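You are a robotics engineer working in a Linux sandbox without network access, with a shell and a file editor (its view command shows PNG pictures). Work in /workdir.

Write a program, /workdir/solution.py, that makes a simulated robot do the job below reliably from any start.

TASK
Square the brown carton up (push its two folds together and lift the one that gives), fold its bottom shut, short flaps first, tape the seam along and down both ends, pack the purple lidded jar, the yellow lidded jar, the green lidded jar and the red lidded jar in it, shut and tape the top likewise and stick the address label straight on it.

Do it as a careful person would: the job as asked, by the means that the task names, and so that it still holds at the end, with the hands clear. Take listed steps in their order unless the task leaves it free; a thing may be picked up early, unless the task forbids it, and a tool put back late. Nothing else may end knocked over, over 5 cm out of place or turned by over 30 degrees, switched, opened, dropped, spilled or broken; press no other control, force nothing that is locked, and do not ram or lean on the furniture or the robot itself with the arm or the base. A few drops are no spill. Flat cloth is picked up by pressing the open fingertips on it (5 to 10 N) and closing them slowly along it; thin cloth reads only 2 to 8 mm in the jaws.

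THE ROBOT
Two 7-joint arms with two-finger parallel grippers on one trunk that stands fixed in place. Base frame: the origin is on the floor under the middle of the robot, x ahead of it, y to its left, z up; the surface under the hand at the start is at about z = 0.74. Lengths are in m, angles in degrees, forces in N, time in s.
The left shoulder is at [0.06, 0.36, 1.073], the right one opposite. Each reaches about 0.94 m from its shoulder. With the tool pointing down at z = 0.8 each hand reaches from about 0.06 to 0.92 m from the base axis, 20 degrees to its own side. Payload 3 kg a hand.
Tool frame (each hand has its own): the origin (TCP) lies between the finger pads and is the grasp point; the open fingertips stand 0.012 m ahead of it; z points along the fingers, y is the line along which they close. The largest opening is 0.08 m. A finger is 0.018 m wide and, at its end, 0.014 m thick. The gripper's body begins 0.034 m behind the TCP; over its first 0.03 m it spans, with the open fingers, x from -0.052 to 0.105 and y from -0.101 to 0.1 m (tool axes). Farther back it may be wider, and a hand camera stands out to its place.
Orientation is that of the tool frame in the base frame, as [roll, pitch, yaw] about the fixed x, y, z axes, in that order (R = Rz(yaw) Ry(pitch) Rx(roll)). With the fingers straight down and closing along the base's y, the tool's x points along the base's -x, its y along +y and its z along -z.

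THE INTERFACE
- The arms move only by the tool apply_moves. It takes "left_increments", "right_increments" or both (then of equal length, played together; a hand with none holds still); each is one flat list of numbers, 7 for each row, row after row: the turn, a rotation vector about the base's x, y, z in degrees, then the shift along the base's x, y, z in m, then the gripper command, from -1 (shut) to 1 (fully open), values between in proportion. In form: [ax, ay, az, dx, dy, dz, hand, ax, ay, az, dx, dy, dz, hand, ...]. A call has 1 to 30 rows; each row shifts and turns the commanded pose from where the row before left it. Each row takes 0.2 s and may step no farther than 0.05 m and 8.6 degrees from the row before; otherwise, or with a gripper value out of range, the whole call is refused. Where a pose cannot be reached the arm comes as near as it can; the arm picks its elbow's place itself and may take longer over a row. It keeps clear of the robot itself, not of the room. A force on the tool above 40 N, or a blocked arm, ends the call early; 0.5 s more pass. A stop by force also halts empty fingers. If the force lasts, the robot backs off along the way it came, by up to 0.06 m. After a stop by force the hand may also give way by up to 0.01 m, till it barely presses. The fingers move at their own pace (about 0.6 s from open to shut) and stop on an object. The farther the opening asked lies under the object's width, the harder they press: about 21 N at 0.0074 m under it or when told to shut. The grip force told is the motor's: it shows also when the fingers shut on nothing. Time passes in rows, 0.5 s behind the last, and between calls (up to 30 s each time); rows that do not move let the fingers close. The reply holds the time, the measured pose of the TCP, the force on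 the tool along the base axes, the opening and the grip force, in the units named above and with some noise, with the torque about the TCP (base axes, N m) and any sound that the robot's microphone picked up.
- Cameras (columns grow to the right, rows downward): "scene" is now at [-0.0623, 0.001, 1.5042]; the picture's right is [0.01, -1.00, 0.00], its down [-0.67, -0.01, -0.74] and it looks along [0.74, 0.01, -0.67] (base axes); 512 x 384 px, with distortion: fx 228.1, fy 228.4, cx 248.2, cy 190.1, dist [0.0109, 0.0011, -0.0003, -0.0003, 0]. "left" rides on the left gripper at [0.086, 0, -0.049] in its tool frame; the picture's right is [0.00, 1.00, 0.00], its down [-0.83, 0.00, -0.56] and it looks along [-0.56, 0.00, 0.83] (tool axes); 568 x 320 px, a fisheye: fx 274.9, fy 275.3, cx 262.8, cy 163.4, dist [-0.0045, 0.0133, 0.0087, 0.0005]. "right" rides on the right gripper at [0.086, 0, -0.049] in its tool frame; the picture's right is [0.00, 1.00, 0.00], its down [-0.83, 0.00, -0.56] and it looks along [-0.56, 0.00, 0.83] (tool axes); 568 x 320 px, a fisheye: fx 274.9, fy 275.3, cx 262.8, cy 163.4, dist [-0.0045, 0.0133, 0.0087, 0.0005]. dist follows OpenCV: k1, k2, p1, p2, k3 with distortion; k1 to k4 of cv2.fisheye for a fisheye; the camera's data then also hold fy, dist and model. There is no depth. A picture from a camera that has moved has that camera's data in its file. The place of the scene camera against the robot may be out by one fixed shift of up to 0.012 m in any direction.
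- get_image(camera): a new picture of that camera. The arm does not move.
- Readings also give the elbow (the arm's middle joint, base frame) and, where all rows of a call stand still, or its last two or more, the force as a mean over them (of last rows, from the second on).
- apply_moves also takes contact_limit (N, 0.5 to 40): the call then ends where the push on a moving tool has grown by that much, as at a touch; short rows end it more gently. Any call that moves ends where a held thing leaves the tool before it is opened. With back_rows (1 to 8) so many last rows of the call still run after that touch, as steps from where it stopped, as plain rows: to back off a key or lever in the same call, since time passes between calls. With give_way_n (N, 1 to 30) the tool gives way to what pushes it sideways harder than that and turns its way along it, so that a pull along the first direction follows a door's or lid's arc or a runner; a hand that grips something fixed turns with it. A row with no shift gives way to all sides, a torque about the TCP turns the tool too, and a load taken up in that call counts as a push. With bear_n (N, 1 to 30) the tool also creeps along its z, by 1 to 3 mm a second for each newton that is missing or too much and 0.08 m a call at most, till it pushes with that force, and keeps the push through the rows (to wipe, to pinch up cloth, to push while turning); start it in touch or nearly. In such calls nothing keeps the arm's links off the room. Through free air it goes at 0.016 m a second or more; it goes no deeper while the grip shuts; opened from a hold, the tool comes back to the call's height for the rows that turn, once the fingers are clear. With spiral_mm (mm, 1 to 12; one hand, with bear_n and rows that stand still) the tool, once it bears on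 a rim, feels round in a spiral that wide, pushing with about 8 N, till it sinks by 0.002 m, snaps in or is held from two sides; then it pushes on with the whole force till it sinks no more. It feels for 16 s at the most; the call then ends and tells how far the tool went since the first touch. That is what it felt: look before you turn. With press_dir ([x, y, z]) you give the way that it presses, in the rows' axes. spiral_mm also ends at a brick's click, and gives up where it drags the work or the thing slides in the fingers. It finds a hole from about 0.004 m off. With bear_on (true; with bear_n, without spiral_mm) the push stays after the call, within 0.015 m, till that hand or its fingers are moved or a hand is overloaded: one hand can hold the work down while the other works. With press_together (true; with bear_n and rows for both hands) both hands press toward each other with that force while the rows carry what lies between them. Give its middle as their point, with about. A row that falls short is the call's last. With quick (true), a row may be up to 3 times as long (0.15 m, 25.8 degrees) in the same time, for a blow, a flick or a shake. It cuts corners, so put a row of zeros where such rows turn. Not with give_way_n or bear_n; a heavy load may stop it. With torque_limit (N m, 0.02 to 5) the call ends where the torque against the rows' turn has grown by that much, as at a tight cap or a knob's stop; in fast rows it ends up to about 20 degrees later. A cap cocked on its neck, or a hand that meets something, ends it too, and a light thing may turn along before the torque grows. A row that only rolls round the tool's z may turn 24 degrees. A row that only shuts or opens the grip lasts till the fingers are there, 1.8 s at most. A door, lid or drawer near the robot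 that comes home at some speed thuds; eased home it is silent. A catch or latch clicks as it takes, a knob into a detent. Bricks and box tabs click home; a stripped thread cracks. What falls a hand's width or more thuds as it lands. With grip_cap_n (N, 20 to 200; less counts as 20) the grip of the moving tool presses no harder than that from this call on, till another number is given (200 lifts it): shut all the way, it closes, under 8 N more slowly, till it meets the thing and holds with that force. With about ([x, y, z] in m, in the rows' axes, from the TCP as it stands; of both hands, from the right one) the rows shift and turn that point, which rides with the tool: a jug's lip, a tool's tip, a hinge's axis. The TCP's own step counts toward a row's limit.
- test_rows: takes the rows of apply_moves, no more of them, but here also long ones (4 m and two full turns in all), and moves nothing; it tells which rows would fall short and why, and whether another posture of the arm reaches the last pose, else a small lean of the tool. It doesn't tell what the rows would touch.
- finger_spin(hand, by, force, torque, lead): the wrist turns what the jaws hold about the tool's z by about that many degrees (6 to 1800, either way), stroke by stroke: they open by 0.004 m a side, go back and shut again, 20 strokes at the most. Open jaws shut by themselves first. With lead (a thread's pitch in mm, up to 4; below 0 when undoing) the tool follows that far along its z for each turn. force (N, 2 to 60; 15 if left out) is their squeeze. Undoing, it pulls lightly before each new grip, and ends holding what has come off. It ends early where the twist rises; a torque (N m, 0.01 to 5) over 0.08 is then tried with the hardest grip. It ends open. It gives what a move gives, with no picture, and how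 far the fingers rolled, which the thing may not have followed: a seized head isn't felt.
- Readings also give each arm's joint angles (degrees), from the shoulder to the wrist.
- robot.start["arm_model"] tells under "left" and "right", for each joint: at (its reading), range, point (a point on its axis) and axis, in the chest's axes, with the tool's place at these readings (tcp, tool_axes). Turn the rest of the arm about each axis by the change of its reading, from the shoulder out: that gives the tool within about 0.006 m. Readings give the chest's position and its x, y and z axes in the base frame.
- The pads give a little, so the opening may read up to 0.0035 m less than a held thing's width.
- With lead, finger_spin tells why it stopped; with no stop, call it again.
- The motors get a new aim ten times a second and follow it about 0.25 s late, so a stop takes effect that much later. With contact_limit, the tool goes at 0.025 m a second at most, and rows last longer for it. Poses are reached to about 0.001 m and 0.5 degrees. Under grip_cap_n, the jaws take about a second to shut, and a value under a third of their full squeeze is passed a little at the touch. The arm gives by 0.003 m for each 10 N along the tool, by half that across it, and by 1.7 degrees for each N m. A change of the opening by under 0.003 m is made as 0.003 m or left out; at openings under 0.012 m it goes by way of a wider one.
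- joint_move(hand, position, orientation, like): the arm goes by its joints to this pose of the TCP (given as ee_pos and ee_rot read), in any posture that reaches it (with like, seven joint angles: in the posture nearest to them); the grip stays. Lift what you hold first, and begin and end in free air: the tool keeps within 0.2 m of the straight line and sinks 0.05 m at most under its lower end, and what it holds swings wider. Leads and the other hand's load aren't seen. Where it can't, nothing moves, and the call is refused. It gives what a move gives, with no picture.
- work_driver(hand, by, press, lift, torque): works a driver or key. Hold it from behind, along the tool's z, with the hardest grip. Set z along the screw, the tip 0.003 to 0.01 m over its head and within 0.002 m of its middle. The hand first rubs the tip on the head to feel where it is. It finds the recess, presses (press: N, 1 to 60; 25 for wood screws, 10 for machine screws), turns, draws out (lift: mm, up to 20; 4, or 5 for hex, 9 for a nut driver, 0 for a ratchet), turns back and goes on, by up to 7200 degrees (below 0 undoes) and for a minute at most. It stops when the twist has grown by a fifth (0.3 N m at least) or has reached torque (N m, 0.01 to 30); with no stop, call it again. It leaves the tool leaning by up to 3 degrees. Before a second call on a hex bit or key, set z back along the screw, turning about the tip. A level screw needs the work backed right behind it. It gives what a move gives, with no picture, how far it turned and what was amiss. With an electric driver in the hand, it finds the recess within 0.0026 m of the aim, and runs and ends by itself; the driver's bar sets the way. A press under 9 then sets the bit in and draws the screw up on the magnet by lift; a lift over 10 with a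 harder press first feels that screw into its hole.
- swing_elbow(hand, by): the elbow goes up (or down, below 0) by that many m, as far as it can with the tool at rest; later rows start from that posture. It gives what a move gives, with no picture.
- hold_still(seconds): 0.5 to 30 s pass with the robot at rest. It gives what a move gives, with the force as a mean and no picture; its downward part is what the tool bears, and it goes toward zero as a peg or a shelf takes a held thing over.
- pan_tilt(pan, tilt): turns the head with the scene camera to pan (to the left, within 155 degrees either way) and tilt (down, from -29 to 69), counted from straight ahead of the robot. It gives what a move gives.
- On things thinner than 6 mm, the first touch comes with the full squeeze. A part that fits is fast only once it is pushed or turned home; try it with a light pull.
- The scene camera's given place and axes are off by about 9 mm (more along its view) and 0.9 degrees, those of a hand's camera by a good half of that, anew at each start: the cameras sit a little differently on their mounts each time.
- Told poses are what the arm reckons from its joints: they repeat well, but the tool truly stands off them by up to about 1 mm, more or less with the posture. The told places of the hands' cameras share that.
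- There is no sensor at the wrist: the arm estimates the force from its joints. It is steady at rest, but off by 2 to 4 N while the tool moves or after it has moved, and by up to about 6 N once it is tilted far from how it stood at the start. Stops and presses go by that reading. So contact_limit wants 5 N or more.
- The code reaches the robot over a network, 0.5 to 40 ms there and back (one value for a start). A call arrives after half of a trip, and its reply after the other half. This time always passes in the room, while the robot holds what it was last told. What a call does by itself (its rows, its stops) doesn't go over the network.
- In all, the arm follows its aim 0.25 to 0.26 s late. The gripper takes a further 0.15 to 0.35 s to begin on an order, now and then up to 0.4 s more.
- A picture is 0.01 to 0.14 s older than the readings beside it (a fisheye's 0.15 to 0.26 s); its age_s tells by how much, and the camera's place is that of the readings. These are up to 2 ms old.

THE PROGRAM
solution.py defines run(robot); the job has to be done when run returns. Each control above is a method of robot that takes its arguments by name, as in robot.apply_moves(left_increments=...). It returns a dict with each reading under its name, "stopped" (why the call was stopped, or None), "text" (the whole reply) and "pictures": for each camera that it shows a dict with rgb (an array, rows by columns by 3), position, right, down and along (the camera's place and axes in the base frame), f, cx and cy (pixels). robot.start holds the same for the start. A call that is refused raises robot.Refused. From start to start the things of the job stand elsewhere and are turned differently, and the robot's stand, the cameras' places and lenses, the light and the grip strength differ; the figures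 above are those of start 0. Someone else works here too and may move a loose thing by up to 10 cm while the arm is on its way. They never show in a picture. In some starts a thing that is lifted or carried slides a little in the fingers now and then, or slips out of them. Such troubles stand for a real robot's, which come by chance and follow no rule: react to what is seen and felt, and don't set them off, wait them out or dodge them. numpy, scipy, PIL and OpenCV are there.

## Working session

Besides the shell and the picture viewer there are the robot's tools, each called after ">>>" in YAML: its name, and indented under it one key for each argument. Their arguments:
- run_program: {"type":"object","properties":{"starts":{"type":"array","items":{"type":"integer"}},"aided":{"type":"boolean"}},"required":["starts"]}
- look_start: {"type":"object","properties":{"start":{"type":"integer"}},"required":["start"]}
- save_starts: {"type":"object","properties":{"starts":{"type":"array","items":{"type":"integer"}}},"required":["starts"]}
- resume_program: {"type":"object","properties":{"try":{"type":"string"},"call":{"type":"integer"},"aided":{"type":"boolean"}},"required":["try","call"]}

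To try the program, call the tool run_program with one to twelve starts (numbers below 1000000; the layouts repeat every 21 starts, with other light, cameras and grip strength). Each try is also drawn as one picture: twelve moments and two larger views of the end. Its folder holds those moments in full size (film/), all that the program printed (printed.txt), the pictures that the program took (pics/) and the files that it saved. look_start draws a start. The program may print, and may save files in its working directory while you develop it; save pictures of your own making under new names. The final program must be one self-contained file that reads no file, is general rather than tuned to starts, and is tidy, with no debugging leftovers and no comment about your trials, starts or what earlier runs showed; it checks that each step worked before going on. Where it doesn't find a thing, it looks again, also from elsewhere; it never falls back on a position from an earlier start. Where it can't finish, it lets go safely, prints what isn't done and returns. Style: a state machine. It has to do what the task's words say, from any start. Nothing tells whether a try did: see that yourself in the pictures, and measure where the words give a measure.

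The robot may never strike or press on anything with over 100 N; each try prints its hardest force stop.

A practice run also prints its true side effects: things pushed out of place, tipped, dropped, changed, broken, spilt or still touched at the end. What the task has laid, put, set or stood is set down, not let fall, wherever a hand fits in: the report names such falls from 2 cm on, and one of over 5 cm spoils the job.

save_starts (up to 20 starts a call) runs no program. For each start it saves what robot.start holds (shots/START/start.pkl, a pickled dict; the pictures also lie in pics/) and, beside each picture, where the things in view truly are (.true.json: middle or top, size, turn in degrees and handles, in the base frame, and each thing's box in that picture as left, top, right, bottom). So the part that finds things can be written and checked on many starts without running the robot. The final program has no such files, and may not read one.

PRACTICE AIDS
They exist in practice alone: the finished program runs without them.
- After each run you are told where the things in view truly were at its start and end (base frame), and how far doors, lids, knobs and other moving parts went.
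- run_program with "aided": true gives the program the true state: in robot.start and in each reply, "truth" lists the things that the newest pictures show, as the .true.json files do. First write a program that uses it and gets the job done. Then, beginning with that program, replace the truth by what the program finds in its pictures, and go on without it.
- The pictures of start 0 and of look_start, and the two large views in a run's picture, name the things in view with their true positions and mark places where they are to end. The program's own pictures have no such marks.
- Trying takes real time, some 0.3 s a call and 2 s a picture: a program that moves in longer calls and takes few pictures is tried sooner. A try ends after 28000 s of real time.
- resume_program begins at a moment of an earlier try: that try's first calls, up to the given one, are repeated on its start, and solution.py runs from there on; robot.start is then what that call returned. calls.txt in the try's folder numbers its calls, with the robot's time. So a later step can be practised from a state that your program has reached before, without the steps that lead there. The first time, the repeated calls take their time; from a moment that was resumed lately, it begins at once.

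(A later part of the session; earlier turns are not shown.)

```bash
cd /workdir; sed -n 430,860p src/c_job.py
```

```text
            stride = min(0.008, missing / 1800)
            depth += stride
            arms.move(hand, arms.shifted(hand, -stride * Z), step=0.004)
        if arms.force(hand)[2] - rest < force / 2:
            raise Setback("nothing is under the hand")

    def hold_shut(self):
        """The left hand presses both long flaps down, a finger on each, and so also holds the carton in place."""
        arms, carton = self.arms, self.carton
        tool = leaning(-carton.u, 20)
        arms.go(left=[(carton.at(-0.06, 0.05, 0.12), None, OPEN), (carton.at(-0.06, 0, 0.085), tool)],
                right=[(carton.at(-0.03, -0.25, 0.14),), (level(vec(0.6, -0.42, 0), 1.0), DOWN)])
        arms.go(left=(carton.at(-0.06, 0, 0.02),), step=0.008)
        self.press_down("left", 20, 0.03)
        return "take_gun"

    def find_gun(self):
        views = []

        def finder(latest):
            views.extend(latest)
            return self.eyes.gun(latest) if len(views) < len(GUN_VIEWS) else self.eyes.gun(views, fallen=True)

        return self.find("tape gun", finder, *({"right": (vec(x, y, z), rot(Z, turn) @ DOWN)} for x, y, z, turn in GUN_VIEWS))

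    @staticmethod
    def tipped(place, yaw, pitch, clearance):
        """The tool's pose over `place` that has the gun nose down by `pitch` and so far above the table."""
        gun = rot(Z, yaw) @ rot(Y, pitch)
        return level(place, TABLE + clearance + (gun @ (GUN_HOLD - GUN_NOSE))[2]), gun @ rot(Y, -GUN_DROOP) @ DOWN

    def on_handle(self, gun):
        return self.tipped(gun.at(GUN_HOLD), gun.yaw, 0, 0)

    def nose_down(self, place, clearance):
        return self.tipped(place, self.carton.yaw - 90, 90, clearance)

    def tipping(self, place, yaw):
        """The path from lying to hanging, on which the gun stays close above the table."""
        return [self.tipped(place, between(yaw, self.carton.yaw - 90, share), 90 * share, 0.03)
                for share in np.linspace(0, 1, 9)]

    def gun_seated(self):
        return self.eyes.handle_seated(self.eyes.shoot("right")[0])

    def check_seat(self):
        if not self.gun_seated():
            raise Setback("the tape gun has slid in the fingers")

    def grasp_gun(self, name, hold, tool, width=HANDLE[1]):
        self.arms.go(right=(hold - 0.05 * tool[:, 2], tool))
        if not self.arms.go(right=(hold,), step=0.015, contact_limit=10):
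            raise Setback("the fingers have met something above the handle")
        self.gun_astray = True
        self.grasp(name, "right", width)

    def take_gun(self):
        arms = self.arms
        for _ in range(3):
            gun = self.find_gun()
            if gun.quarters or abs(gun.pitch) > 5:
                break
            hold, tool = self.on_handle(gun)
            arms.go(right=(hold - 0.14 * tool[:, 2], tool, opening(0.05)))
            gun = self.eyes.gun_again(self.eyes.shoot("right"), gun)
            if gun is not None:
                self.gun_home, self.jut = self.gun_home or gun, 0.0
                self.grasp_gun("tape gun", *self.on_handle(gun))
                arms.go(right=self.tipping(hold, gun.yaw))
                return "carry_gun"
        self.gun_astray = self.gun_home is not None
        raise Setback("the tape gun does not lie ready")

    def carry_gun(self):
        """Takes the hanging gun, just above the label feeder, round the carton's far corner."""
        arms, over_feeder = self.arms, FEEDER_TOP + 0.015 - TABLE
        arms.go(right=self.nose_down(arms.aim["right"][0], over_feeder))
        self.check_seat()
        arms.go(right=[self.nose_down(self.carton.at(AT_WALL + 0.055, v, 0), over_feeder) for v in (-0.15, -0.04)], step=0.03)
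        return "tape_far_end"

    def roller_at(self, u, z, tilt, twist=0.0):
        """The tool's pose that has the gun's roller there on the seam, its handle tilted toward +u."""
        carton = self.carton
        gun = frame(-carton.v, -(Z * cosd(tilt) + carton.u * sind(tilt)))
        return (carton.at(u, 0, z) + gun @ (GUN_HOLD - GUN_ROLLER - self.jut * X),
                gun @ rot(Y, -GUN_DROOP) @ DOWN @ rot(Z, twist))

    def roll(self, *places, step=0.005):
        self.arms.go(right=[self.roller_at(*place) for place in places], step=step, turn=3)

    def roll_on_lid(self, *places):
        """Rolls under a steady push; the hand's height then tells how far the gun has slid in the fingers."""
        arms, path = self.arms, [self.roller_at(u, ROLLER_RADIUS, tilt) for u, tilt in places]
        arms.bear_down("right", path, max(1.0, ROLLER_PUSH + GUN_WEIGHT + self.hanging), step=0.005, turn=3)
        rise = (arms.aim["right"][0] - path[-1][0])[2] / cosd(places[-1][1])
        if self.jut + rise < -0.025:
            raise Setback("the lid is not under the roller")
        self.jut += rise

    def tape_far_end(self):
        """Starts the tape on the far wall; twisting the handle in the jaws is what presses the roller on."""
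        arms = self.arms
        twist = max(6.0, 17 - 1.1 * (arms.reading["right_gripper_force"] - 21))
        arms.go(right=self.roller_at(AT_WALL + 0.012, -0.05, 5), step=0.02)
        for more in (0, 6):
            self.check_seat()
            self.roll((AT_WALL - 0.003, -0.05, 5), (AT_WALL - 0.003, -0.05, 5, twist + more))
            arms.sounds.clear()
            self.roll((AT_WALL - 0.003, -0.002, 5, twist + more + 7))
            if arms.heard("rip"):
                break
            self.roll((AT_WALL + 0.003, -0.002, 5), (AT_WALL + 0.003, -0.045, 5))
        else:
            raise Setback("the tape does not stick")
        self.roll((AT_WALL - 0.003, 0.016, 5), (AT_WALL - 0.005, 0.036, 5))
        self.check_seat()
        self.roll((0.088, 0.036, 3))
        self.jut, self.hanging = 0.036 - ROLLER_RADIUS, arms.force("right")[2]
        return "tape_seam"

    def tape_seam(self):
        """Halfway, the tape holds the flaps, and the left hand goes aside to hold the carton by its rim."""
        arms, carton = self.arms, self.carton
        carton.shut, carton.flaps = True, dict.fromkeys(FLAPS, 90.0)
        self.roll_on_lid(*[(0.088, 3)] * 12)
        self.roll_on_lid((0.02, 3))
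        tool = leaning(carton.v, 40)
        rim = carton.at(0.02, 0.055, 0) - tool @ vec(FINGER_HALF, 0, TIP)
        arms.go(left=arms.shifted("left", 0.02 * Z), step=0.01)
        arms.go(left=[arms.shifted("left", 0.05 * Z), (carton.at(-0.1, 0.12, 0.08), rot(Z, -45) @ arms.aim["left"][1]),
                      (rim + 0.05 * Z + 0.04 * carton.v, tool, opening(0.05)), (rim + 0.008 * Z,)])
        self.press_down("left", 22, 0.035)
        self.roll_on_lid((-0.02, -4), (-0.055, -14))
        self.roll_on_lid((-0.082, -23))
        return "tape_near_end"

    def tape_near_end(self):
        """Rolls down the near wall, pressing till the jaws just give, and breaks the tape off."""
        arms, carton = self.arms, self.carton
        depth, tilt = -0.008, -84
        self.roll((-0.094, 0.009, -28), (-0.106, 0.014, -42), (depth - AT_WALL, 0.008, -62), (depth - AT_WALL, -0.008, tilt),
                  step=0.008)
        gap, rest = arms.gap("right"), arms.force("right") @ carton.u
        for z in (-0.008, -0.019, -0.03, -0.041, -0.052):
            self.roll((depth - AT_WALL, z, tilt))
            while depth < 0.02 and arms.gap("right") < gap + 0.001:
                push = rest - arms.force("right") @ carton.u
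                if push > ROLLER_PUSH - 1:
                    break
                depth += 0.004 if push < 2 else 0.002
                self.roll((depth - AT_WALL, z, tilt))
        arms.sounds.clear()
        self.roll((-AT_WALL - 0.02, -0.052, -70), (-AT_WALL - 0.04, -0.03, -50), (-AT_WALL - 0.04, 0.07, -25), step=0.012)
        if not arms.heard("snap"):
            raise Setback("the tape has not parted")
        over_lid = carton.lid[2] + 0.03 - TABLE
        arms.go(right=[self.nose_down(carton.at(u, v, 0), over_lid) for u, v in ((-0.03, -0.04), (0.01, -0.16))])
        arms.go(left=arms.shifted("left", 0.02 * Z), step=0.01)
        arms.go(left=(carton.at(0, 0.16, 0.14), leaning(carton.v, 10)))
        return "return_gun"

    def return_gun(self):
        """A gun that has slid in the fingers hangs too low to be laid down by its handle."""
        arms, home = self.arms, self.gun_home
        hold, _ = self.on_handle(home)
        if self.gun_seated() and arms.go(right=self.nose_down(arms.aim["right"][0], 0.03), contact_limit=6):
            arms.go(right=self.tipping(hold, home.yaw)[::-1])
            self.set_down(hold)
            arms.go(right=(hold + 0.08 * Z,))
            return "seize_gun"
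        start, here = self.trail()[0], arms.aim["right"][0]
        way = np.linspace(level(here, max(here[2], start[2])), start - 0.13 * X, 9)
        arms.go(right=[(place, tool) for place, (_, tool) in zip(way, self.tipping(hold, 0)[::-1])], step=0.015, turn=4)
        return "trail_gun"

    def trail(self):
        return [level(self.gun_home.at(GUN_TAIL) + ahead * X, TABLE + z) for ahead, z in TRAIL]

    def trail_gun(self):
        """Lays down a gun that hangs from its handle's end: the hand backs away, and the nose stays behind."""
        arms, (*path, end) = self.arms, self.trail()
        arms.go(right=[(place,) for place in (*path, end + 0.02 * Z)], step=0.01)
        self.set_down(end)
        arms.go(right=(end + 0.08 * Z,))
        return "seize_gun"

    def seize_gun(self):
        """Takes the gun up by its handle, however it lies, unless it lies where it was found."""
        arms, home = self.arms, self.gun_home
        self.gun = gun = self.find_gun()
        if gun.quarters == 0 and abs(gun.pitch) < 5 and gun.near(home, 0.025, 10):
            self.gun_astray = False
            return "take_stock"
        flip = gun.quarters == 2 and gun.near(home, 0.05, 20)
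        hold = gun.at(GUN_TAIL if flip else GUN_WAIST)
        gun.yaw = np.clip(gun.yaw, -122, 192)       # the closing jaws turn the gun by the rest
        tool = min((rot(Z, gun.yaw) @ rot(Y, max(0, gun.pitch) + lean) @ DOWN for lean in range(-16, 21, 4)),
                   key=lambda tool: max(UPRIGHT_REACH, np.linalg.norm((hold - WRIST * tool[:, 2] - SHOULDER["right"])[:2])))
        arms.go(right=self.turning(between(hold, SHOULDER["right"], 0.15), OVERHEAD, 0, gun.yaw))
        arms.go(right=(hold - 0.12 * tool[:, 2], tool, opening(0.06)))
        self.grasp_gun("stray gun", level(hold, max(hold[2], TABLE + 0.02)), tool, HANDLE[1 + gun.quarters % 2])
        return "flip_gun" if flip else "bring_gun"

    @staticmethod
    def turning(place, z, yaw, last_yaw, lean=0.0):
        return [(level(place, z), rot(Z, turn) @ rot(Y, -lean) @ DOWN) for turn in np.linspace(yaw, last_yaw, 4)]

    def bring_gun(self):
        """Lowers the gun onto its place; one that stood on edge is tilted there, so that it sinks onto its plate."""
        arms, home, quarters = self.arms, self.gun_home, self.gun.quarters
        here, place = arms.aim["right"][0], home.at(GUN_WAIST)
        height = max(here[2], OVERHEAD if self.carton.locate(here)[1] > -0.2 else 0.93)
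        arms.go(right=[(level(between(here, SHOULDER["right"], 0.05), height),), (level(place, height),)], step=0.025)
        arms.go(right=self.turning(place, height, self.gun.yaw, home.yaw, GUN_DROOP), turn=5)
        tool, rest = arms.aim["right"][1], 0.0
        if quarters % 2:
            tool, rest = rot(heading(home.yaw), -35 * quarters) @ tool, 0.035 - 0.015 * quarters
        arms.go(right=(place + (rest + 0.09) * Z, tool), step=0.02)
        self.set_down(place + rest * Z)
        arms.go(right=arms.shifted("right", -0.1 * tool[:, 2]), step=0.01)
        return "seize_gun"

    def flip_gun(self):
        """Raises a gun that lies on its roll till it hangs, and turns it about, to lay it down on its other side."""
        arms, (start, *path) = self.arms, self.trail()
        arms.go(right=[(place,) for place in path[-3::-1]], step=0.015)
        arms.go(right=self.turning(between(start, path[0], 0.8), start[2], self.gun.yaw, 180), step=0.015)
        arms.go(right=[(None, rot(Y, 10) @ frame(-Z, X)), (start, rot(Y, -20) @ frame(-Z, X))], step=0.015, turn=4)
        return "trail_gun"

    def check_tape(self):
        """The tape has to lie along the whole seam and down both end walls."""
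        carton, eyes = self.carton, self.eyes
        shares = [eyes.taped(eyes.latest, carton, (carton.at(-0.09, 0, 0), carton.at(0.09, 0, 0)), Z)]
        self.arms.go(left=(carton.at(-0.14, 0.03, 0.1), leaning(-carton.u, 10)),
                     right=(carton.at(0.13, -0.03, 0.1), leaning(carton.u, -5)))
        views = eyes.shoot(*HANDS)
        for end in (-1, 1):
            u = end * (HALF_LENGTH + CARD / 2)
            shares.append(eyes.taped(views, carton, (carton.at(u, 0, -0.008), carton.at(u, 0, -0.042)), end * carton.u))
        self.taped = min(shares) > 0.9
        if self.taped:
            return "take_stock"
        self.hover(*HANDS)
        return "hold_shut"

    # ---- turning over

    def turn_over(self):
        """Clasps the long walls between both hands and rolls the carton onto its bottom."""
        arms, carton, goal = self.arms, self.carton, self.on_work_spot(upright=True)

        def clasp(height, place, roll, pitch, slack):
            """Both hands' poses; their fingertips grip only while they meet the wall nearly square."""
            across, poses = place.v, {}
            reach = HALF_WIDTH + CARD / 2 + TIP * cosd(pitch) + FINGER_HALF * abs(sind(pitch)) + slack
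            for hand in HANDS:
                outward = SIDE[hand] * across
                tool = rot(across, roll) @ frame(-outward * cosd(pitch) - Z * sind(pitch), -Z)
                poses[hand] = (level(place.lid, height) + reach * outward, tool)
            return poses

        def through(*stages, **options):
            arms.both(lambda h: [clasp(*stage)[h] for stage in stages], **options)

        low, high, squeeze = 0.846, 0.93, -0.006
        rest = TABLE + carton.lid[2] - low + 0.003
        for hand in HANDS:
            arms.move(hand, (carton.at(-0.03, SIDE[hand] * 0.2, 0.14), leaning(-carton.u, 0), OPEN))
            arms.swing(hand, *clasp(0.97, carton, 0, 30, 0.08)[hand], CLASP_POSTURE[hand])
        through((high, carton, 0, 20, 0.03), (low, carton, 0, 11, 0.012))
        through((low, carton, 0, 11, squeeze), step=0.004)
        through((low + 0.02, carton, 0, 11, squeeze), step=0.006)
        through((high, goal, 0, 8, squeeze), step=0.015, turn=3)
        through(*[(high, goal, roll, 8 - 16 * roll / 180, squeeze) for roll in range(5, 181, 5)], turn=5.1)
        through((rest + 0.015, goal, 180, -11, squeeze), step=0.015)
        through((rest, goal, 180, -11, squeeze), step=0.004)
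        through((rest, goal, 180, -11, 0.01), step=0.004)
        through((rest + 0.03, goal, 180, -30, 0.03), (rest + 0.16, goal, 180, -35, 0.1))
        self.carton, self.taped = goal, False
        for hand in HANDS:
            arms.swing(hand, goal.at(-0.03, SIDE[hand] * 0.2, 0.17), leaning(-goal.u, 0), PLAIN_POSTURE[hand])
        return "take_stock"

    # ---- packing

    def find_jar(self, colour):
        return self.find(f"{colour} jar", lambda views: self.eyes.jar(views, colour, *JAR_AREA),
                         *({"left": (vec(x, y, z), rot(Z, turn) @ DOWN)}
                           for x, y, z, turn in ((0.68, 0.24, 0.98, 0), (0.7, 0.3, 1.06, -50), (0.66, 0.1, 1.06, 0))))

    @staticmethod
    def on_lid(lid):
        """The hand tips forward where the jar is too far for it upright."""
        away = level(lid - SHOULDER["left"], 0)
        tip = math.degrees(math.asin(np.clip((np.linalg.norm(away) - UPRIGHT_REACH) / WRIST, 0, 0.6)))
        return lid + (TIP - JAR_PINCH) * Z, leaning(-unit(away), tip)

    def take_jar(self):
        arms, (colour, *others) = self.arms, [colour for colour in JARS if colour not in self.packed]
        arms.go(right=RIGHT_ASIDE)
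        lid = self.find_jar(colour)
        neighbours = [self.eyes.jar(self.eyes.latest, other, *JAR_AREA) for other in others]
        for _ in range(3):
            hold, tool = self.on_lid(lid)
            arms.go(left=(hold + 0.06 * Z, tool, opening(0.068)))
            lid = self.eyes.jar(self.eyes.shoot("left"), colour, lid, 0.12)
            if lid is None:
                lid = self.find_jar(colour)
            elif np.linalg.norm(self.on_lid(lid)[0] - hold) < 0.012:
                break
        hold, tool = self.on_lid(lid)
        arms.go(left=(hold + 0.025 * Z, tool), step=0.015)
        if not arms.go(left=(hold,), step=0.005, contact_limit=8):
            raise Setback("the fingers have met something above the lid")
        self.jar_foot = tool.T @ (lid - JAR_HEIGHT * Z - hold)
        self.grasp(colour, "left", 2 * LID_RADIUS)
        self.carry_jar(hold, neighbours)
        return "put_jar"

    def packing_pose(self, u, v, foot):
        """The tool's pose that has the held jar's foot there; the camera keeps off the flap next to the jar's place."""
        tool = leaning(-np.sign(JAR_PLACES[self.load.name][1]) * self.carton.v, 0)
        return level(self.carton.at(u, v, 0), foot) - tool @ self.jar_foot, tool

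    def carry_jar(self, hold, neighbours):
        """Brings the jar up to the carton's side; it stays low unless another jar is in its way."""
        goal = self.packing_pose(-0.02, 0.27, TABLE + 0.025)
        way = np.linspace(hold, goal[0], 20)
        if any(lid is None or np.linalg.norm((way - lid)[:, :2], axis=1).min() < 2 * LID_RADIUS + 0.012 for lid in neighbours):
            self.arms.go(left=(hold + (JAR_HEIGHT + 0.025) * Z,), step=0.025)
            goal = self.packing_pose(-0.02, 0.27, BOARD_TOP + JAR_HEIGHT + 0.015)
        self.arms.go(left=goal, step=0.025)

    def put_jar(self):
        arms, carton, (u, v) = self.arms, self.carton, JAR_PLACES[self.load.name]
        over_flap = carton.lid[2] + FLAP * cosd(carton.flaps["left"]) + 0.016
        place, _ = self.packing_pose(u, v, TABLE + 2 * CARD)
        arms.go(left=[self.packing_pose(*point) for point in
                      ((u, 0.21, over_flap), (u, 0.09, over_flap), (u, v, carton.lid[2] + 0.016))])
        if not arms.go(left=(place + 0.016 * Z,), step=0.005, contact_limit=12):
            raise Setback("the jar has met something on its way into the carton")
        self.set_down(place)
        arms.go(left=(place + 0.05 * Z,), step=0.01)
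        arms.go(left=[(level(place, 0.96),), (carton.at(-0.03, 0.06, 0.14), DOWN)])
        return "take_stock"

    # ---- labelling

    def fetch_label(self):
        """Pinches the label's overhanging end and peels it off the feeder."""
        arms = self.arms
        middle, yaw = self.find("label", lambda views: self.eyes.label(views, vec(0.82, -0.29, FEEDER_TOP), 0, 0.15, 40),
                                *({"right": (vec(0.66, y, z), DOWN)} for y, z in ((-0.29, 0.98), (-0.36, 1.06))))
        ahead = heading(yaw)
        tool = frame(ahead * cosd(42) - Z * sind(42), -heading(yaw + 90))

        def tips(x, z):
            return middle + (x + LABEL_PINCH - LABEL_LENGTH / 2) * ahead + z * Z - TIP * tool[:, 2], tool

        arms.go(left=(self.carton.at(0, 0.2, 0.14),), right=(vec(0.6, -0.33, 1.0), rot(Z, 90) @ DOWN, opening(0.03)))
        arms.swing("right", *tips(-0.06, 0.13), LABEL_POSTURE)
        arms.go(right=tips(-0.04, 0.07))
        seen = self.eyes.label(self.eyes.shoot("right"), middle, yaw, 0.012, 4)
        if seen is None:
            raise Setback("the label is no longer where it was")
        middle = seen[0]
        arms.go(right=tips(-0.035, 0), step=0.02)
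        arms.go(right=tips(0, 0), step=0.008)
        arms.set_grip("right", opening(0.016))
        arms.go(right=[tips(0.002, 0.01), tips(0.006, 0.02)], step=0.005)
        arms.set_grip("right", SHUT)
        arms.go(right=[tips(*place) for place in ((0.01, 0.04), (0.015, 0.07), (0, 0.11), (-0.03, 0.15))], step=0.008)
        return "lay_label"

    def lay_label(self):
        """Touches the hanging end down and rolls the label onto the lid; the left hand keeps it there."""
        arms, carton = self.arms, self.carton
        tool = frame(carton.u * cosd(35) - Z * sind(35), -carton.v)
        end = LABEL_PLACE[0] + LABEL_LENGTH / 2

        def tips(back, z):
            return carton.at(end - back, LABEL_PLACE[1], z) - TIP * tool[:, 2], tool

        arms.go(right=tips(0.068, 0.13))
        arms.go(right=[tips(*place) for place in ((0.068, 0.07), (0.082, 0.05), (0.092, 0.03), (0.0965, 0.017))], step=0.004)
        press = rot(carton.u, -12) @ frame(-Z, carton.u)
        arms.go(left=[(carton.at(0.06, 0.14, 0.08), press, SHUT), (carton.at(end, LABEL_PLACE[1], 0.05),),
                      (carton.at(end - 0.013, LABEL_PLACE[1], 0.018),)])
        self.press_down("left", 8, 0.015)
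        arms.set_grip("right", opening(0.014))
        arms.go(right=[tips(0.105, 0.019), tips(0.12, 0.02), tips(0.15, 0.03)], step=0.003)
        arms.go(left=arms.shifted("left", 0.05 * Z), right=tips(0.2, 0.12))
        arms.go(left=[(carton.at(0.03, 0.14, 0.12),), (carton.at(-0.03, 0.2, 0.14), leaning(carton.v, 5), OPEN)])
        return "smooth_label"

    def smooth_label(self):
        arms, carton = self.arms, self.carton
        tool = leaning(-carton.u, 0)
        arms.swing("right", carton.at(-0.06, -0.05, 0.14), tool, PLAIN_POSTURE["right"])
        for gap in (0.004, 0.042):
            path = []
            for u in LABEL_PLACE[0] + np.linspace(1, -1, 7) * (LABEL_LENGTH / 2 - 0.008):
                path += [(carton.at(u, LABEL_PLACE[1], z), tool, opening(gap)) for z in (0.018, 0.005, 0.005, 0.018)]
            arms.go(right=(carton.at(0, LABEL_PLACE[1], 0.04), tool, opening(gap)))
            arms.go(right=path, step=0.005)
        return "check_label"

    def check_label(self):
        carton = self.hover(*HANDS)
        seen = self.eyes.label(self.eyes.latest, carton.at(*LABEL_PLACE, 0), carton.yaw, 0.04, 40)
        if seen is None:
            raise Setback("the label is not on the lid")
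        self.labelled = abs(seen[1] - carton.yaw) < 5
        return "stand_clear" if self.labelled else "give_up"

    def stand_clear(self):
        self.arms.both(lambda h: (vec(0.5, SIDE[h] * 0.3, OVERHEAD), DOWN, OPEN))
        return "done"


def run(robot):
    Job(robot).work()
```

```bash
cd /workdir; cat exp/s4.py; cat tools/ev.py; ls runs/074_start3; grep -n -i "left the\|slip\|Setback\|thud" runs/074_start3/log.txt | head -30
```

```text
# jar stress: repeat the real take/carry path, then put the jar back
def size_up(self):
    self.carton = self.on_work_spot(True)
    self.carton.flaps['left'] = -70
    self.arms.go(right=(vec(0.55, -0.33, 1.0), DOWN))
    self.turn_no, self.lost = 0, set()
    return 'take_stock'
Job.size_up = size_up

def take_stock(self):
    self.visits.clear()
    P = self.arms.robot
    for c in JARS:
        t = P.things.get(c + ' lidded jar')
        if t and (t['tilt'] > 20 or t['centre'][1] < 0.05): self.lost.add(c)
    left = [c for c in JARS[:2] if c not in self.lost]
    if not left or self.arms.reading['time'] > 1100:
        raise Halt
    self.turn_no += 1
    c = left[self.turn_no % len(left)]
    self.packed = [k for k in JARS if k != c]
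    return 'take_jar'
Job.take_stock = take_stock

_put = Job.put_jar
class Back(Exception): pass
def put_jar(self):
    arms, carton = self.arms, self.carton
    stage = arms.aim['left']
    real = self.set_down
    def no(place): raise Back
    self.set_down = no
    try: _put(self)
    except Back: pass
    finally: del self.set_down
    hold, tool = self.load.origin
    arms.go(left=[(level(arms.aim['left'][0], 0.83),), (level(stage[0], 0.83),), (level(stage[0], max(stage[0][2], 0.9 if self.crowded else 0.83)),), (level(hold, max(stage[0][2], 0.9 if self.crowded else 0.835)), tool), (hold + 0.015 * Z,)])
    self.set_down(hold)
    arms.go(left=(hold + 0.06 * Z,), step=0.02)
    return 'take_stock'
Job.put_jar = put_jar
_carry = Job.carry_jar
def carry_jar(self, hold, neighbours):
    P = self.arms.robot
    neighbours = [vec(*P.things[c + ' lidded jar']['centre']) for c in JARS if c != self.load.name]
    _carry(self, hold, neighbours)
    self.crowded = self.arms.aim['left'][0][2] > 0.86
    log('   CARRIED', 'high' if self.crowded else 'low')
Job.carry_jar = carry_jar
#!/usr/bin/env python3
"""ev.py run start before after [pattern]: lines round each setback, compact"""
import sys,re,glob
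r,s=sys.argv[1].split('s'); b,a=int(sys.argv[2]),int(sys.argv[3]); pat=sys.argv[4] if len(sys.argv)>4 else 'SETBACK'
L=open(glob.glob(f'/workdir/runs/{int(r):03d}_start{s}/log.txt')[0]).read().splitlines()
keep=set()
for i,l in enumerate(L):
    if re.search(pat,l): keep|=set(range(max(0,i-b),min(len(L),i+a+1)))
last=-2
for i in sorted(keep):
    l=L[i]
    l=re.sub(r'; the commanded pose.*','',l); l=re.sub(r' q\[[^]]*\]','',l); l=l.replace('the held thing left the tool','LEFT').replace('(right hand)','')
    if 'TRUTH carton' in l or '   TRUTH ' in l: l='   TRUTH '+' '.join(w for w in l.split() if w.startswith(('gun','carton')))
    if l.startswith('SETBACK') and 'stopped' in l: continue
    print(('' if i-last<=2 else '..\n')+l[:int(sys.argv[5]) if len(sys.argv)>5 else 150]); last=i
calls.txt
film
film.png
log.txt
pics
printed.txt
snap_0000_survey.pkl
snap_0020_size_up.pkl
snap_0021_take_jar.pkl
snap_0021_take_stock.pkl
snap_0033_put_jar.pkl
snap_0039_take_jar.pkl
snap_0039_take_stock.pkl
snap_0053_recover.pkl
snap_0059_take_jar.pkl
snap_0059_take_stock.pkl
snap_0071_put_jar.pkl
snap_0077_take_jar.pkl
snap_0077_take_stock.pkl
snap_0089_put_jar.pkl
snap_0095_take_jar.pkl
snap_0095_take_stock.pkl
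snap_0107_put_jar.pkl
snap_0113_take_jar.pkl
snap_0113_take_stock.pkl
snap_0125_put_jar.pkl
snap_0131_take_jar.pkl
snap_0131_take_stock.pkl
snap_0143_put_jar.pkl
snap_0149_take_jar.pkl
snap_0149_take_stock.pkl
snap_0161_put_jar.pkl
snap_0167_take_jar.pkl
snap_0167_take_stock.pkl
snap_0182_recover.pkl
snap_0188_take_jar.pkl
snap_0188_take_stock.pkl
snap_0201_put_jar.pkl
snap_0207_take_jar.pkl
snap_0207_take_stock.pkl
snap_0219_put_jar.pkl
snap_0225_take_jar.pkl
snap_0225_take_stock.pkl
snap_0238_put_jar.pkl
snap_0244_take_jar.pkl
snap_0244_take_stock.pkl
snap_0256_put_jar.pkl
snap_0262_take_jar.pkl
snap_0262_take_stock.pkl
snap_0275_put_jar.pkl
snap_0281_take_jar.pkl
snap_0281_take_stock.pkl
snap_0293_put_jar.pkl
snap_0299_take_jar.pkl
snap_0299_take_stock.pkl
snap_0312_put_jar.pkl
snap_0318_take_jar.pkl
snap_0318_take_stock.pkl
snap_0330_put_jar.pkl
snap_0336_take_jar.pkl
snap_0336_take_stock.pkl
snap_0349_put_jar.pkl
snap_0355_take_jar.pkl
snap_0355_take_stock.pkl
snap_0367_put_jar.pkl
snap_0373_take_jar.pkl
snap_0373_take_stock.pkl
snap_0386_put_jar.pkl
snap_0392_take_jar.pkl
snap_0392_take_stock.pkl
snap_0404_put_jar.pkl
snap_0410_take_jar.pkl
snap_0410_take_stock.pkl
snap_0423_put_jar.pkl
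snap_0429_take_jar.pkl
snap_0429_take_stock.pkl
snap_0441_put_jar.pkl
snap_0447_take_jar.pkl
snap_0447_take_stock.pkl
snap_0460_put_jar.pkl
snap_0466_take_jar.pkl
snap_0466_take_stock.pkl
snap_0478_put_jar.pkl
snap_0484_take_jar.pkl
snap_0484_take_stock.pkl
snap_0497_put_jar.pkl
snap_0501_recover.pkl
snap_0507_take_jar.pkl
snap_0507_take_stock.pkl
snap_0519_put_jar.pkl
snap_0525_take_jar.pkl
snap_0525_take_stock.pkl
snap_0537_put_jar.pkl
snap_0543_take_jar.pkl
snap_0543_take_stock.pkl
snap_0555_put_jar.pkl
snap_0561_take_jar.pkl
snap_0561_take_stock.pkl
snap_0573_put_jar.pkl
snap_0579_take_jar.pkl
snap_0579_take_stock.pkl
snap_0591_put_jar.pkl
snap_0597_take_jar.pkl
snap_0597_take_stock.pkl
snap_0609_put_jar.pkl
snap_0615_take_jar.pkl
snap_0615_take_stock.pkl
snap_0630_put_jar.pkl
snap_0636_take_jar.pkl
snap_0636_take_stock.pkl
snap_0648_put_jar.pkl
snap_0654_take_stock.pkl
solution.py
41:50 t69 grasp:961 |L [747,288,842] F[0.8,0.9,-0.1] g39.5 STOP stopped in row 3 (left hand): the held thing left the tool; the commanded pose is now the measured one
42:SETBACK take_jar stopped in row 3 (left hand): the held thing left the tool; the commanded pose is now the measured one
182:179 t289 carry_jar:1595 |L [653,196,830] F[-0.1,0.4,-1.5] g8.0 STOP stopped in row 14 (left hand): the held thing left the tool; the commanded pose is now the measured one
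183:SETBACK take_jar stopped in row 14 (left hand): the held thing left the tool; the commanded pose is now the measured one
535:498 t839 put_jar:1601 |L [616,143,941] F[-1.8,1.3,-0.5] g0.0 >> heard: thud STOP stopped in row 3 (left hand): the held thing left the tool; the commanded pose is now the measured one
536:SETBACK put_jar stopped in row 3 (left hand): the held thing left the tool; the commanded pose is now the measured one
539:502 t841 recover:903 |L [616,143,941] F[-2.0,1.4,-0.7] g0.0 |R [550,-330,1000] F[0.6,-0.4,-0.9] g80.1 >> heard: thud
```

```bash
cd /workdir; cat src/dev.py
```

```text
# ================================================================ DEV HARNESS (never in the final program)
import sys, pickle, base64, builtins, inspect, json, time


def log(*a):
    with open('log.txt', 'a') as f:
        builtins.print(*a, file=f)


def r1(a, n=1):
    return [round(float(x), n) for x in a]


HAND_BOXES = dict(body=((-0.032, -0.1, -0.105), (0.032, 0.1, -0.034)), box=((-0.052, -0.035, -0.10), (-0.03, 0.035, -0.034)),
                  stalk=((0.03, -0.02, -0.075), (0.105, 0.02, -0.034)), wrist=((-0.045, -0.045, -0.27), (0.045, 0.045, -0.10)))


def box_points(lo, hi):
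    g = [np.linspace(a, b, max(2, int((b - a) / 0.02) + 1)) for a, b in zip(lo, hi)]
    return np.array(np.meshgrid(*g)).reshape(3, -1).T


HAND_PTS = {k: box_points(*b) for k, b in HAND_BOXES.items()}


def box_dist(P, lo, hi):
    return np.linalg.norm(np.maximum(0, np.maximum(np.array(lo) - P, P - np.array(hi))), axis=1).min()


def clearances(before, kw, things):
    worst = {}
    poses = {}
    n = 1
    for h in HANDS:
        p, R = vec(*before[h + '_ee_pos']), Rotation.from_euler('xyz', before[h + '_ee_rot'], degrees=True).as_matrix()
        poses[h] = [(p, R)]
        for row in np.reshape(kw.get(h + '_increments', []), (-1, 7)):
            p, R = p + row[3:6], Rotation.from_rotvec(row[:3], degrees=True).as_matrix() @ R
            poses[h].append((p, R))
        n = max(n, len(poses[h]))
    obst = {'table': (vec(0.95, 0, 0.72), np.eye(3), vec(0.4, 0.7, 0.02)), 'leaflet': (vec(1.0, 0, 0.85), np.eye(3), vec(0.04, 0.25, 0.12))}
    for name, t in things.items():
        if 'jar' in name or 'label' in name or 'gun' in name:
            if t['centre'][2] < 0.82 and t.get('size'):
                obst[name.split()[0] if 'jar' in name else name.split()[-1]] = (vec(*t['centre']), rot(Z, t['yaw']), vec(*t['size']) / 2)
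    for i in range(n):
        P = {h: poses[h][min(i, len(poses[h]) - 1)] for h in HANDS}
        for h in HANDS:
            if len(poses[h]) == 1:
                continue
            o = HANDS[1 - HANDS.index(h)]
            for part, pts in HAND_PTS.items():
                W = pts @ P[h][1].T + P[h][0]
                L = (W - P[o][0]) @ P[o][1]
                for other, b in HAND_BOXES.items():
                    k = 'hands'
                    d = box_dist(L, *b)
                    if d < worst.get(k, (9,))[0]:
                        worst[k] = (d, f'{h[0]}.{part}-{other}')
                for k, (c, R, half) in obst.items():
                    d = box_dist((W - c) @ R, -half, half)
                    if d < worst.get(k, (9,))[0]:
                        worst[k] = (d, f'{h[0]}.{part}')
    return ' '.join(f'[{k} {w} {d * 1000:.0f}]' for k, (d, w) in worst.items() if d < (0.02 if k == 'hands' else 0.012) and not (k == 'gun' and w[0] == 'r'))


class Proxy:
    """counts and logs the calls; keeps the truth"""

    def __init__(s, robot, first):
        s.r, s.n, s.start, s.Refused = robot, first, robot.start, robot.Refused
        s.things = {t['name']: t for t in robot.start.get('truth') or []}
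        s.fresh = set()
        s.job = None

    def __getattr__(s, name):
        def f(**kw):
            where = [f'{x.function}:{x.lineno}' for x in inspect.stack(0)[1:8]
                     if x.function not in ('call', 'go', 'move', 'both', 'f', 'run', 'set_grip', 'swing', 'wait', 'shoot', 'work', 'bear_down')][:1]
            s.n += 1
            near = clearances(s.job.arms.reading, kw, s.things) if name == 'apply_moves' else ''
            try:
                r = getattr(s.r, name)(**kw)
            except s.r.Refused as e:
                log(s.n, name, where, 'REFUSED', e)
                raise
            for t in r.get('truth') or []:
                s.things[t['name']] = t
                s.fresh.add(t['name'])
            if name == 'hold_still' and kw['seconds'] < 1:
                return r
            if name == 'get_image':
                p = dict(r['pictures'][kw['camera']])
                rec = dict(n=s.n, cam=kw['camera'], pic=p, truth=r.get('truth'), where=where, state=s.job and s.job.state,
                           reading={k: v for k, v in s.job.arms.reading.items() if k not in ('pictures', 'truth', 'text', 'arm_model')})
                rec['pic']['rgb'] = cv2.imencode('.png', np.ascontiguousarray(p['rgb']))[1].tobytes()
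                if KEEP:
                    pickle.dump(rec, open(f'view_{s.n:04d}.pkl', 'wb'))
                return r
            hs = [h for h in HANDS if h + '_increments' in kw or kw.get('hand') == h] or HANDS
            line = f"{s.n} t{r['time']:.0f} {where[0] if where else name}"
            for h in hs:
                line += (f" |{h[0].upper()} {r1(1000 * vec(*r[h + '_ee_pos']), None)} F{r1(r[h + '_wrist_force'])} g{r[h + '_finger_gap'] * 1000:.1f}")
                q = r[h + '_joint angles']
                m = np.minimum(np.array(q) - [-164, -99, -164, 6, -164, -33, -209], np.array([164, 99, 164, 174, 164, 179, 119]) - q)
                if VERBOSE or m.min() < 12:
                    line += f" q{r1(q, None)}"
                tq = vec(*r[h + '_wrist_torque'])
                if np.abs(tq).max() > 0.5:
                    line += f" T{r1(tq, 2)}"
            line = line.replace(', ', ',')
            for l in r['text'].splitlines():
                if l.startswith('heard') or 'reach' in l:
                    line += ' >> ' + l[:150]
            if r['stopped']:
                line += ' STOP ' + str(r['stopped'])
            log(line + (' NEAR ' + near if near else ''))
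            return r
        return f


def abbreviate(P, names):
    c = P.things.get('brown carton', {})
    s = f"c={c.get('centre')} yaw={c.get('yaw')} tilt={c.get('tilt')} "
    s += ' '.join(''.join(w[0] if w != 'back' else 'k' for w in n.split()[2:]) + '=' + str(round(t['now']))
                  for n, t in sorted(P.things.items()) if 'now' in t and 'carton' in n and n in names)
    return s


def plain(v):
    if isinstance(v, Load):
        return ('__load__', *v)
    if isinstance(v, (Flat, Carton, Gun)):
        return ('__obj__', type(v).__name__, dict(v.__dict__))
    return v


NOTES = []


def note(*a):
    NOTES.append(a)


def true_carton(T, guess):
    walls = ['brown carton', 'brown carton back wall', 'brown carton left wall', 'brown carton right wall']
    f, k, l, r = (vec(*T[n]['centre']) for n in walls)
    mid = (f + k + l + r) / 4
    u = unit(level(r - l, 0)); u *= np.sign(u @ guess.u)
    return mid, math.degrees(math.atan2(u[1], u[0]))


class LogEyes(Eyes):
    """logs what is found, and how far from the truth where there is one"""

    def report(s, method, args, out):
        P = s.arms.robot
        scores = [np.round(np.ravel(n[2]), 2).tolist() if n[0] != 'tape' else round(float(np.min(n[2])), 2) for n in NOTES]
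        NOTES.clear()
        T = {k: v for k, v in P.things.items() if k in P.fresh}
        text, err = str(out), ''
        try:
            if out is not None and method == 'flat':
                text = f'{r1(out.middle[:2] * 1000, None)} yaw {out.yaw:.1f} angle {out.angle:.0f}'
                t = T['brown carton']; err = r1([*(out.middle - t['centre'])[:2] * 1000, out.yaw - t['yaw'] - 90])
            if out is not None and method == 'carton':
                text = f'{r1(out.lid[:2] * 1000, None)} yaw {out.yaw:.1f} skew {out.skew:.1f} {r1(out.flaps.values(), None)}'
                mid, yaw = true_carton(T, out); err = r1([*(out.lid - mid)[:2] * 1000, out.yaw - yaw])
            if out is not None and method == 'jar':
                text = f'{args[1]} {r1(out * 1000, None)}'
                err = r1((out - T[args[1] + ' lidded jar']['centre'] - 0.032 * Z) * 1000)
            if out is not None and method in ('gun', 'gun_again'):
                text = f'{r1(out.handle * 1000, None)} ypr {r1([out.yaw, out.pitch, out.roll], None)}'
                t = T['red tape gun']
                err = r1([*(out.at(vec(0.0915, 0.017, 0)) - t['centre']) * 1000, (out.yaw - t['yaw'] + 45) % 90 - 45])
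            if out is not None and method == 'label':
                text = f'{r1(out[0][:2] * 1000, None)} yaw {out[1]:.1f}'
                t = T['red tape gun' if method == 'gun' else 'address label']
                err = r1([*(out[0] - t['centre'])[:2] * 1000, (out[1] - t['yaw'] + 45) % 90 - 45])
        except KeyError:
            pass
        if not (method == 'jar' and len(args) > 4 and out is None):
            log(f'   {method.upper()} {text} score {scores}'.replace(', ', ','), f'ERR {err}'.replace(', ', ',') if err else '')
        if KEEP and method not in ('taped', 'handle_seated'):
            pickle.dump(dict(method=method, args=[plain(x) for x in args[1:]], first=P.n - len(s.latest) + 1, last=P.n, out=plain(out),
                             state=P.job.state, things=T, mount=s.mount), open(f'case_{P.n:04d}_{len(T) and method or method}.pkl', 'wb'))
        return out

    def shoot(s, *hands):
        s.arms.robot.fresh = set()
        return Eyes.shoot(s, *hands)

    def calibrate(s, hand, views):
        ok = Eyes.calibrate(s, hand, views)
        log('   MOUNT', hand, r1(s.mount[hand][:3] * 1000), r1(np.degrees(s.mount[hand][3:]), 2), ok)
        return ok


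for _m in ('flat', 'carton', 'jar', 'gun', 'gun_again', 'label', 'taped', 'handle_seated'):
    def _f(s, *a, _m=_m, **k):
        f = Eyes.__dict__[_m]
        return s.report(_m, a, f.__func__(*a, **k) if isinstance(f, staticmethod) else f(s, *a))
    setattr(LogEyes, _m, _f)


def snapshot(job):
    A = job.arms
    keep = {k: v for k, v in job.__dict__.items() if k not in ('arms', 'eyes', 'step')}
    eyes = {k: v for k, v in job.eyes.__dict__.items() if k not in ('arms', 'latest')}
    pickle.dump(dict(n=A.robot.n, job={k: plain(v) for k, v in keep.items()}, eyes={k: plain(v) for k, v in eyes.items()},
                     aim=A.aim, grip=A.grip, things=A.robot.things), open(f'snap_{A.robot.n:04d}_{job.state}.pkl', 'wb'))


def restore(job, S):
    def rich(v):
        if isinstance(v, tuple) and len(v) == 5 and isinstance(v[0], str) and v[0] == '__load__':
            return Load(*v[1:])
        if isinstance(v, tuple) and len(v) == 3 and isinstance(v[0], str) and v[0] == '__obj__':
            o = object.__new__(globals()[v[1]]); o.__dict__.update(v[2]); return o
        return v
    job.__dict__.update({k: rich(v) for k, v in S['job'].items()})
    job.eyes.__dict__.update({k: rich(v) for k, v in S['eyes'].items()})
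    job.arms.aim, job.arms.grip = S['aim'], S['grip']
    job.arms.robot.things = {**S['things'], **job.arms.robot.things}


class Halt(BaseException):
    pass


def run(robot):
    S = pickle.loads(base64.b64decode(SNAP)) if SNAP else None
    P = Proxy(robot, S['n'] if S else 0)
    job = Job(P)
    P.job = job
    if EYES:
        job.eyes = globals()[EYES](job.arms)
    if S:
        restore(job, S)
        if job.carton is not None and not hasattr(job.carton, 'shut'):
            job.carton.shut = False
    if BEGIN:
        job.state = BEGIN
    step = job.step
    def stepped():
        log(f'== {job.state} (after call {P.n})' + (f' jut {job.jut * 1000:.1f} hang {job.hanging:.1f}' if job.state in ('tape_near_end', 'return_gun') else ''))
        snapshot(job)
        if job.state == UNTIL:
            raise Halt
        try:
            return step()
        except Setback as e:
            log('SETBACK', job.state, e)
            P.fresh = set()
            for c in ('left', 'right', 'scene'):
                job.arms.call('get_image', camera=c)
            T = P.things
            log('   TRUTH', ' '.join(f"{k.split()[0 if 'jar' in k else -1]}{r1(1000 * vec(*t['centre']), None)}y{t['yaw']:.0f}t{t['tilt']}".replace(', ', ',')
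                                     for k, t in T.items() if k in P.fresh and 'tilt' in t and k.split()[-1] in ('jar', 'gun', 'carton', 'label')))
            if STRICT:
                raise Halt
            raise
    job.step = stepped
    try:
        job.work()
    except Halt:
        pass
    except Exception:
        import traceback
        log(traceback.format_exc())
```

```bash
cd /workdir; for s in 0 1 11 14 3 42 44 8; do echo "#### $s"; python3 tools/ev.py 74s$s 1 1 SETBACK 220 | grep -v "^\.\.$" | sed 's/stopped in row/row/'; grep "TRUTH" runs/074_start$s/log.txt | cut -c1-220; done
```

```text
#### 0
266 t456 grasp:961 |L [771,288,842] F[1.0,0.8,-3.1] g30.2 STOP row 3 (left hand): LEFT
   TRUTH carton[713,23,742]y-82t0 gun[762,-451,769]y14t0
   TRUTH carton[713,23,742]y-82t0 purple[772,289,782]y-104t0 yellow[762,202,782]y-94t0 green[857,283,782]y-90t0 red[849,193,782]y-107t0 label[826,-281,815]y-85t0 gun[762,-451,769]y14t0
#### 1
267 t460 carry_jar:1595 |L [715,255,838] F[3.5,1.0,-1.6] g0.0 STOP row 6 (left hand): LEFT
   TRUTH carton[724,6,742]y-105t0 gun[746,-440,769]y14t0
   TRUTH carton[724,6,742]y-105t0 purple[741,274,782]y-121t0 yellow[761,199,782]y-76t0 green[848,290,782]y-85t0 red[848,200,782]y-102t0 label[849,-300,815]y-83t0 gun[746,-440,769]y14t0
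#### 11
106 t169 put_jar:1601 |L [637,186,845] F[0.5,-1.0,0.4] g16.5 STOP row 1 (left hand): LEFT
   TRUTH carton[742,18,742]y-88t0 gun[756,-464,769]y3t0
   TRUTH carton[742,18,742]y-88t0 purple[761,286,782]y-101t0 yellow[642,194,772]y17t0 green[846,282,782]y-87t0 red[843,192,782]y-104t0 label[822,-276,815]y-92t0 gun[756,-464,769]y3t0
#### 14
86 t139 grasp:961 |L [761,289,842] F[0.4,-0.5,-1.1] g38.9 STOP row 3 (left hand): LEFT
   TRUTH carton[728,19,742]y-101t0 gun[758,-441,769]y-6t0
   TRUTH carton[728,19,742]y-101t0 purple[762,289,782]y-98t0 yellow[761,199,782]y-80t0 green[848,290,782]y-85t0 red[848,200,782]y-102t0 label[850,-278,815]y-96t0 gun[758,-441,769]y-6t0
#### 3
50 t69 grasp:961 |L [747,288,842] F[0.8,0.9,-0.1] g39.5 STOP row 3 (left hand): LEFT
   TRUTH carton[722,-6,742]y-103t0 gun[745,-425,769]y10t0
179 t289 carry_jar:1595 |L [653,196,830] F[-0.1,0.4,-1.5] g8.0 STOP row 14 (left hand): LEFT
   TRUTH carton[722,-6,742]y-103t0 gun[745,-425,769]y10t0
498 t839 put_jar:1601 |L [616,143,941] F[-1.8,1.3,-0.5] g0.0 >> heard: thud STOP row 3 (left hand): LEFT
   TRUTH carton[722,-6,742]y-103t0 gun[745,-425,769]y10t0
   TRUTH carton[722,-6,742]y-103t0 purple[748,287,782]y-86t0 yellow[769,200,782]y-68t0 green[832,306,782]y-72t0 red[852,218,782]y-89t0 label[848,-295,815]y-93t0 gun[745,-425,769]y10t0
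   TRUTH carton[722,-6,742]y-103t0 purple[746,289,782]y-87t0 yellow[676,198,772]y3t0 green[832,306,782]y-72t0 red[852,218,782]y-89t0 label[848,-295,815]y-93t0 gun[745,-425,769]y10t0
   TRUTH carton[722,-6,742]y-103t0 purple[455,157,424]y-16t141 yellow[687,218,772]y-38t0 green[832,306,782]y-72t0 red[852,218,782]y-89t0 label[848,-295,815]y-93t0 gun[745,-425,769]y10t0
#### 42
248 t426 grasp:961 |L [764,200,842] F[-0.7,1.1,0.5] g38.5 STOP row 3 (left hand): LEFT
   TRUTH carton[713,23,742]y-82t0
467 t812 carry_jar:1595 |L [692,197,834] F[0.9,0.4,-0.6] g3.5 STOP row 9 (left hand): LEFT
   TRUTH carton[713,23,742]y-82t0
   TRUTH carton[713,23,742]y-82t0 purple[771,292,782]y-104t0 yellow[763,201,782]y-94t0 green[857,283,782]y-90t0 red[849,193,782]y-107t0 label[826,-281,815]y-85t0
   TRUTH carton[713,23,742]y-82t0 purple[771,294,782]y-105t0 yellow[658,201,766]y-89t91 green[857,283,782]y-90t0 red[849,193,782]y-107t0 label[826,-281,815]y-85t0
#### 44
303 t521 carry_jar:1595 |L [749,286,842] F[0.3,1.2,1.4] g12.4 STOP row 1 (left hand): LEFT
   TRUTH carton[735,8,742]y-83t0 gun[737,-429,769]y11t0
   TRUTH carton[735,8,742]y-83t0 purple[751,287,782]y-86t0 yellow[768,198,782]y-75t0 green[836,303,782]y-74t0 red[854,215,782]y-91t0 label[851,-284,815]y-87t0 gun[737,-429,769]y11t0
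#### 8
195 t331 carry_jar:1595 |L [658,212,828] F[1.7,-1.4,0.7] g1.5 STOP row 12 (left hand): LEFT
   TRUTH carton[711,19,742]y-85t0 gun[759,-447,769]y15t0
400 t683 carry_jar:1595 |L [702,206,836] F[1.7,-0.4,1.2] g12.5 STOP row 8 (left hand): LEFT
   TRUTH carton[711,19,742]y-85t0
587 t1014 put_jar:1995 |L [647,293,833] F[1.9,-1.7,-0.7] g34.2 STOP row 23 (left hand): LEFT
   TRUTH carton[711,19,742]y-85t0 gun[759,-447,769]y15t0
   TRUTH carton[711,19,742]y-85t0 purple[682,236,772]y-161t0 yellow[764,222,782]y-77t0 green[846,314,782]y-83t0 red[850,224,782]y-100t0 label[836,-275,815]y-99t0 gun[759,-447,769]y15t0
   TRUTH carton[711,19,742]y-85t0 purple[647,296,772]y-161t0 yellow[671,210,766]y-88t91 green[846,314,782]y-83t0 red[850,224,782]y-100t0 label[836,-275,815]y-99t0
   TRUTH carton[711,19,742]y-85t0 purple[647,282,772]y-171t0 yellow[676,506,766]y-87t91 green[846,314,782]y-83t0 red[850,224,782]y-100t0 label[836,-275,815]y-99t0 gun[759,-447,769]y15t0
```

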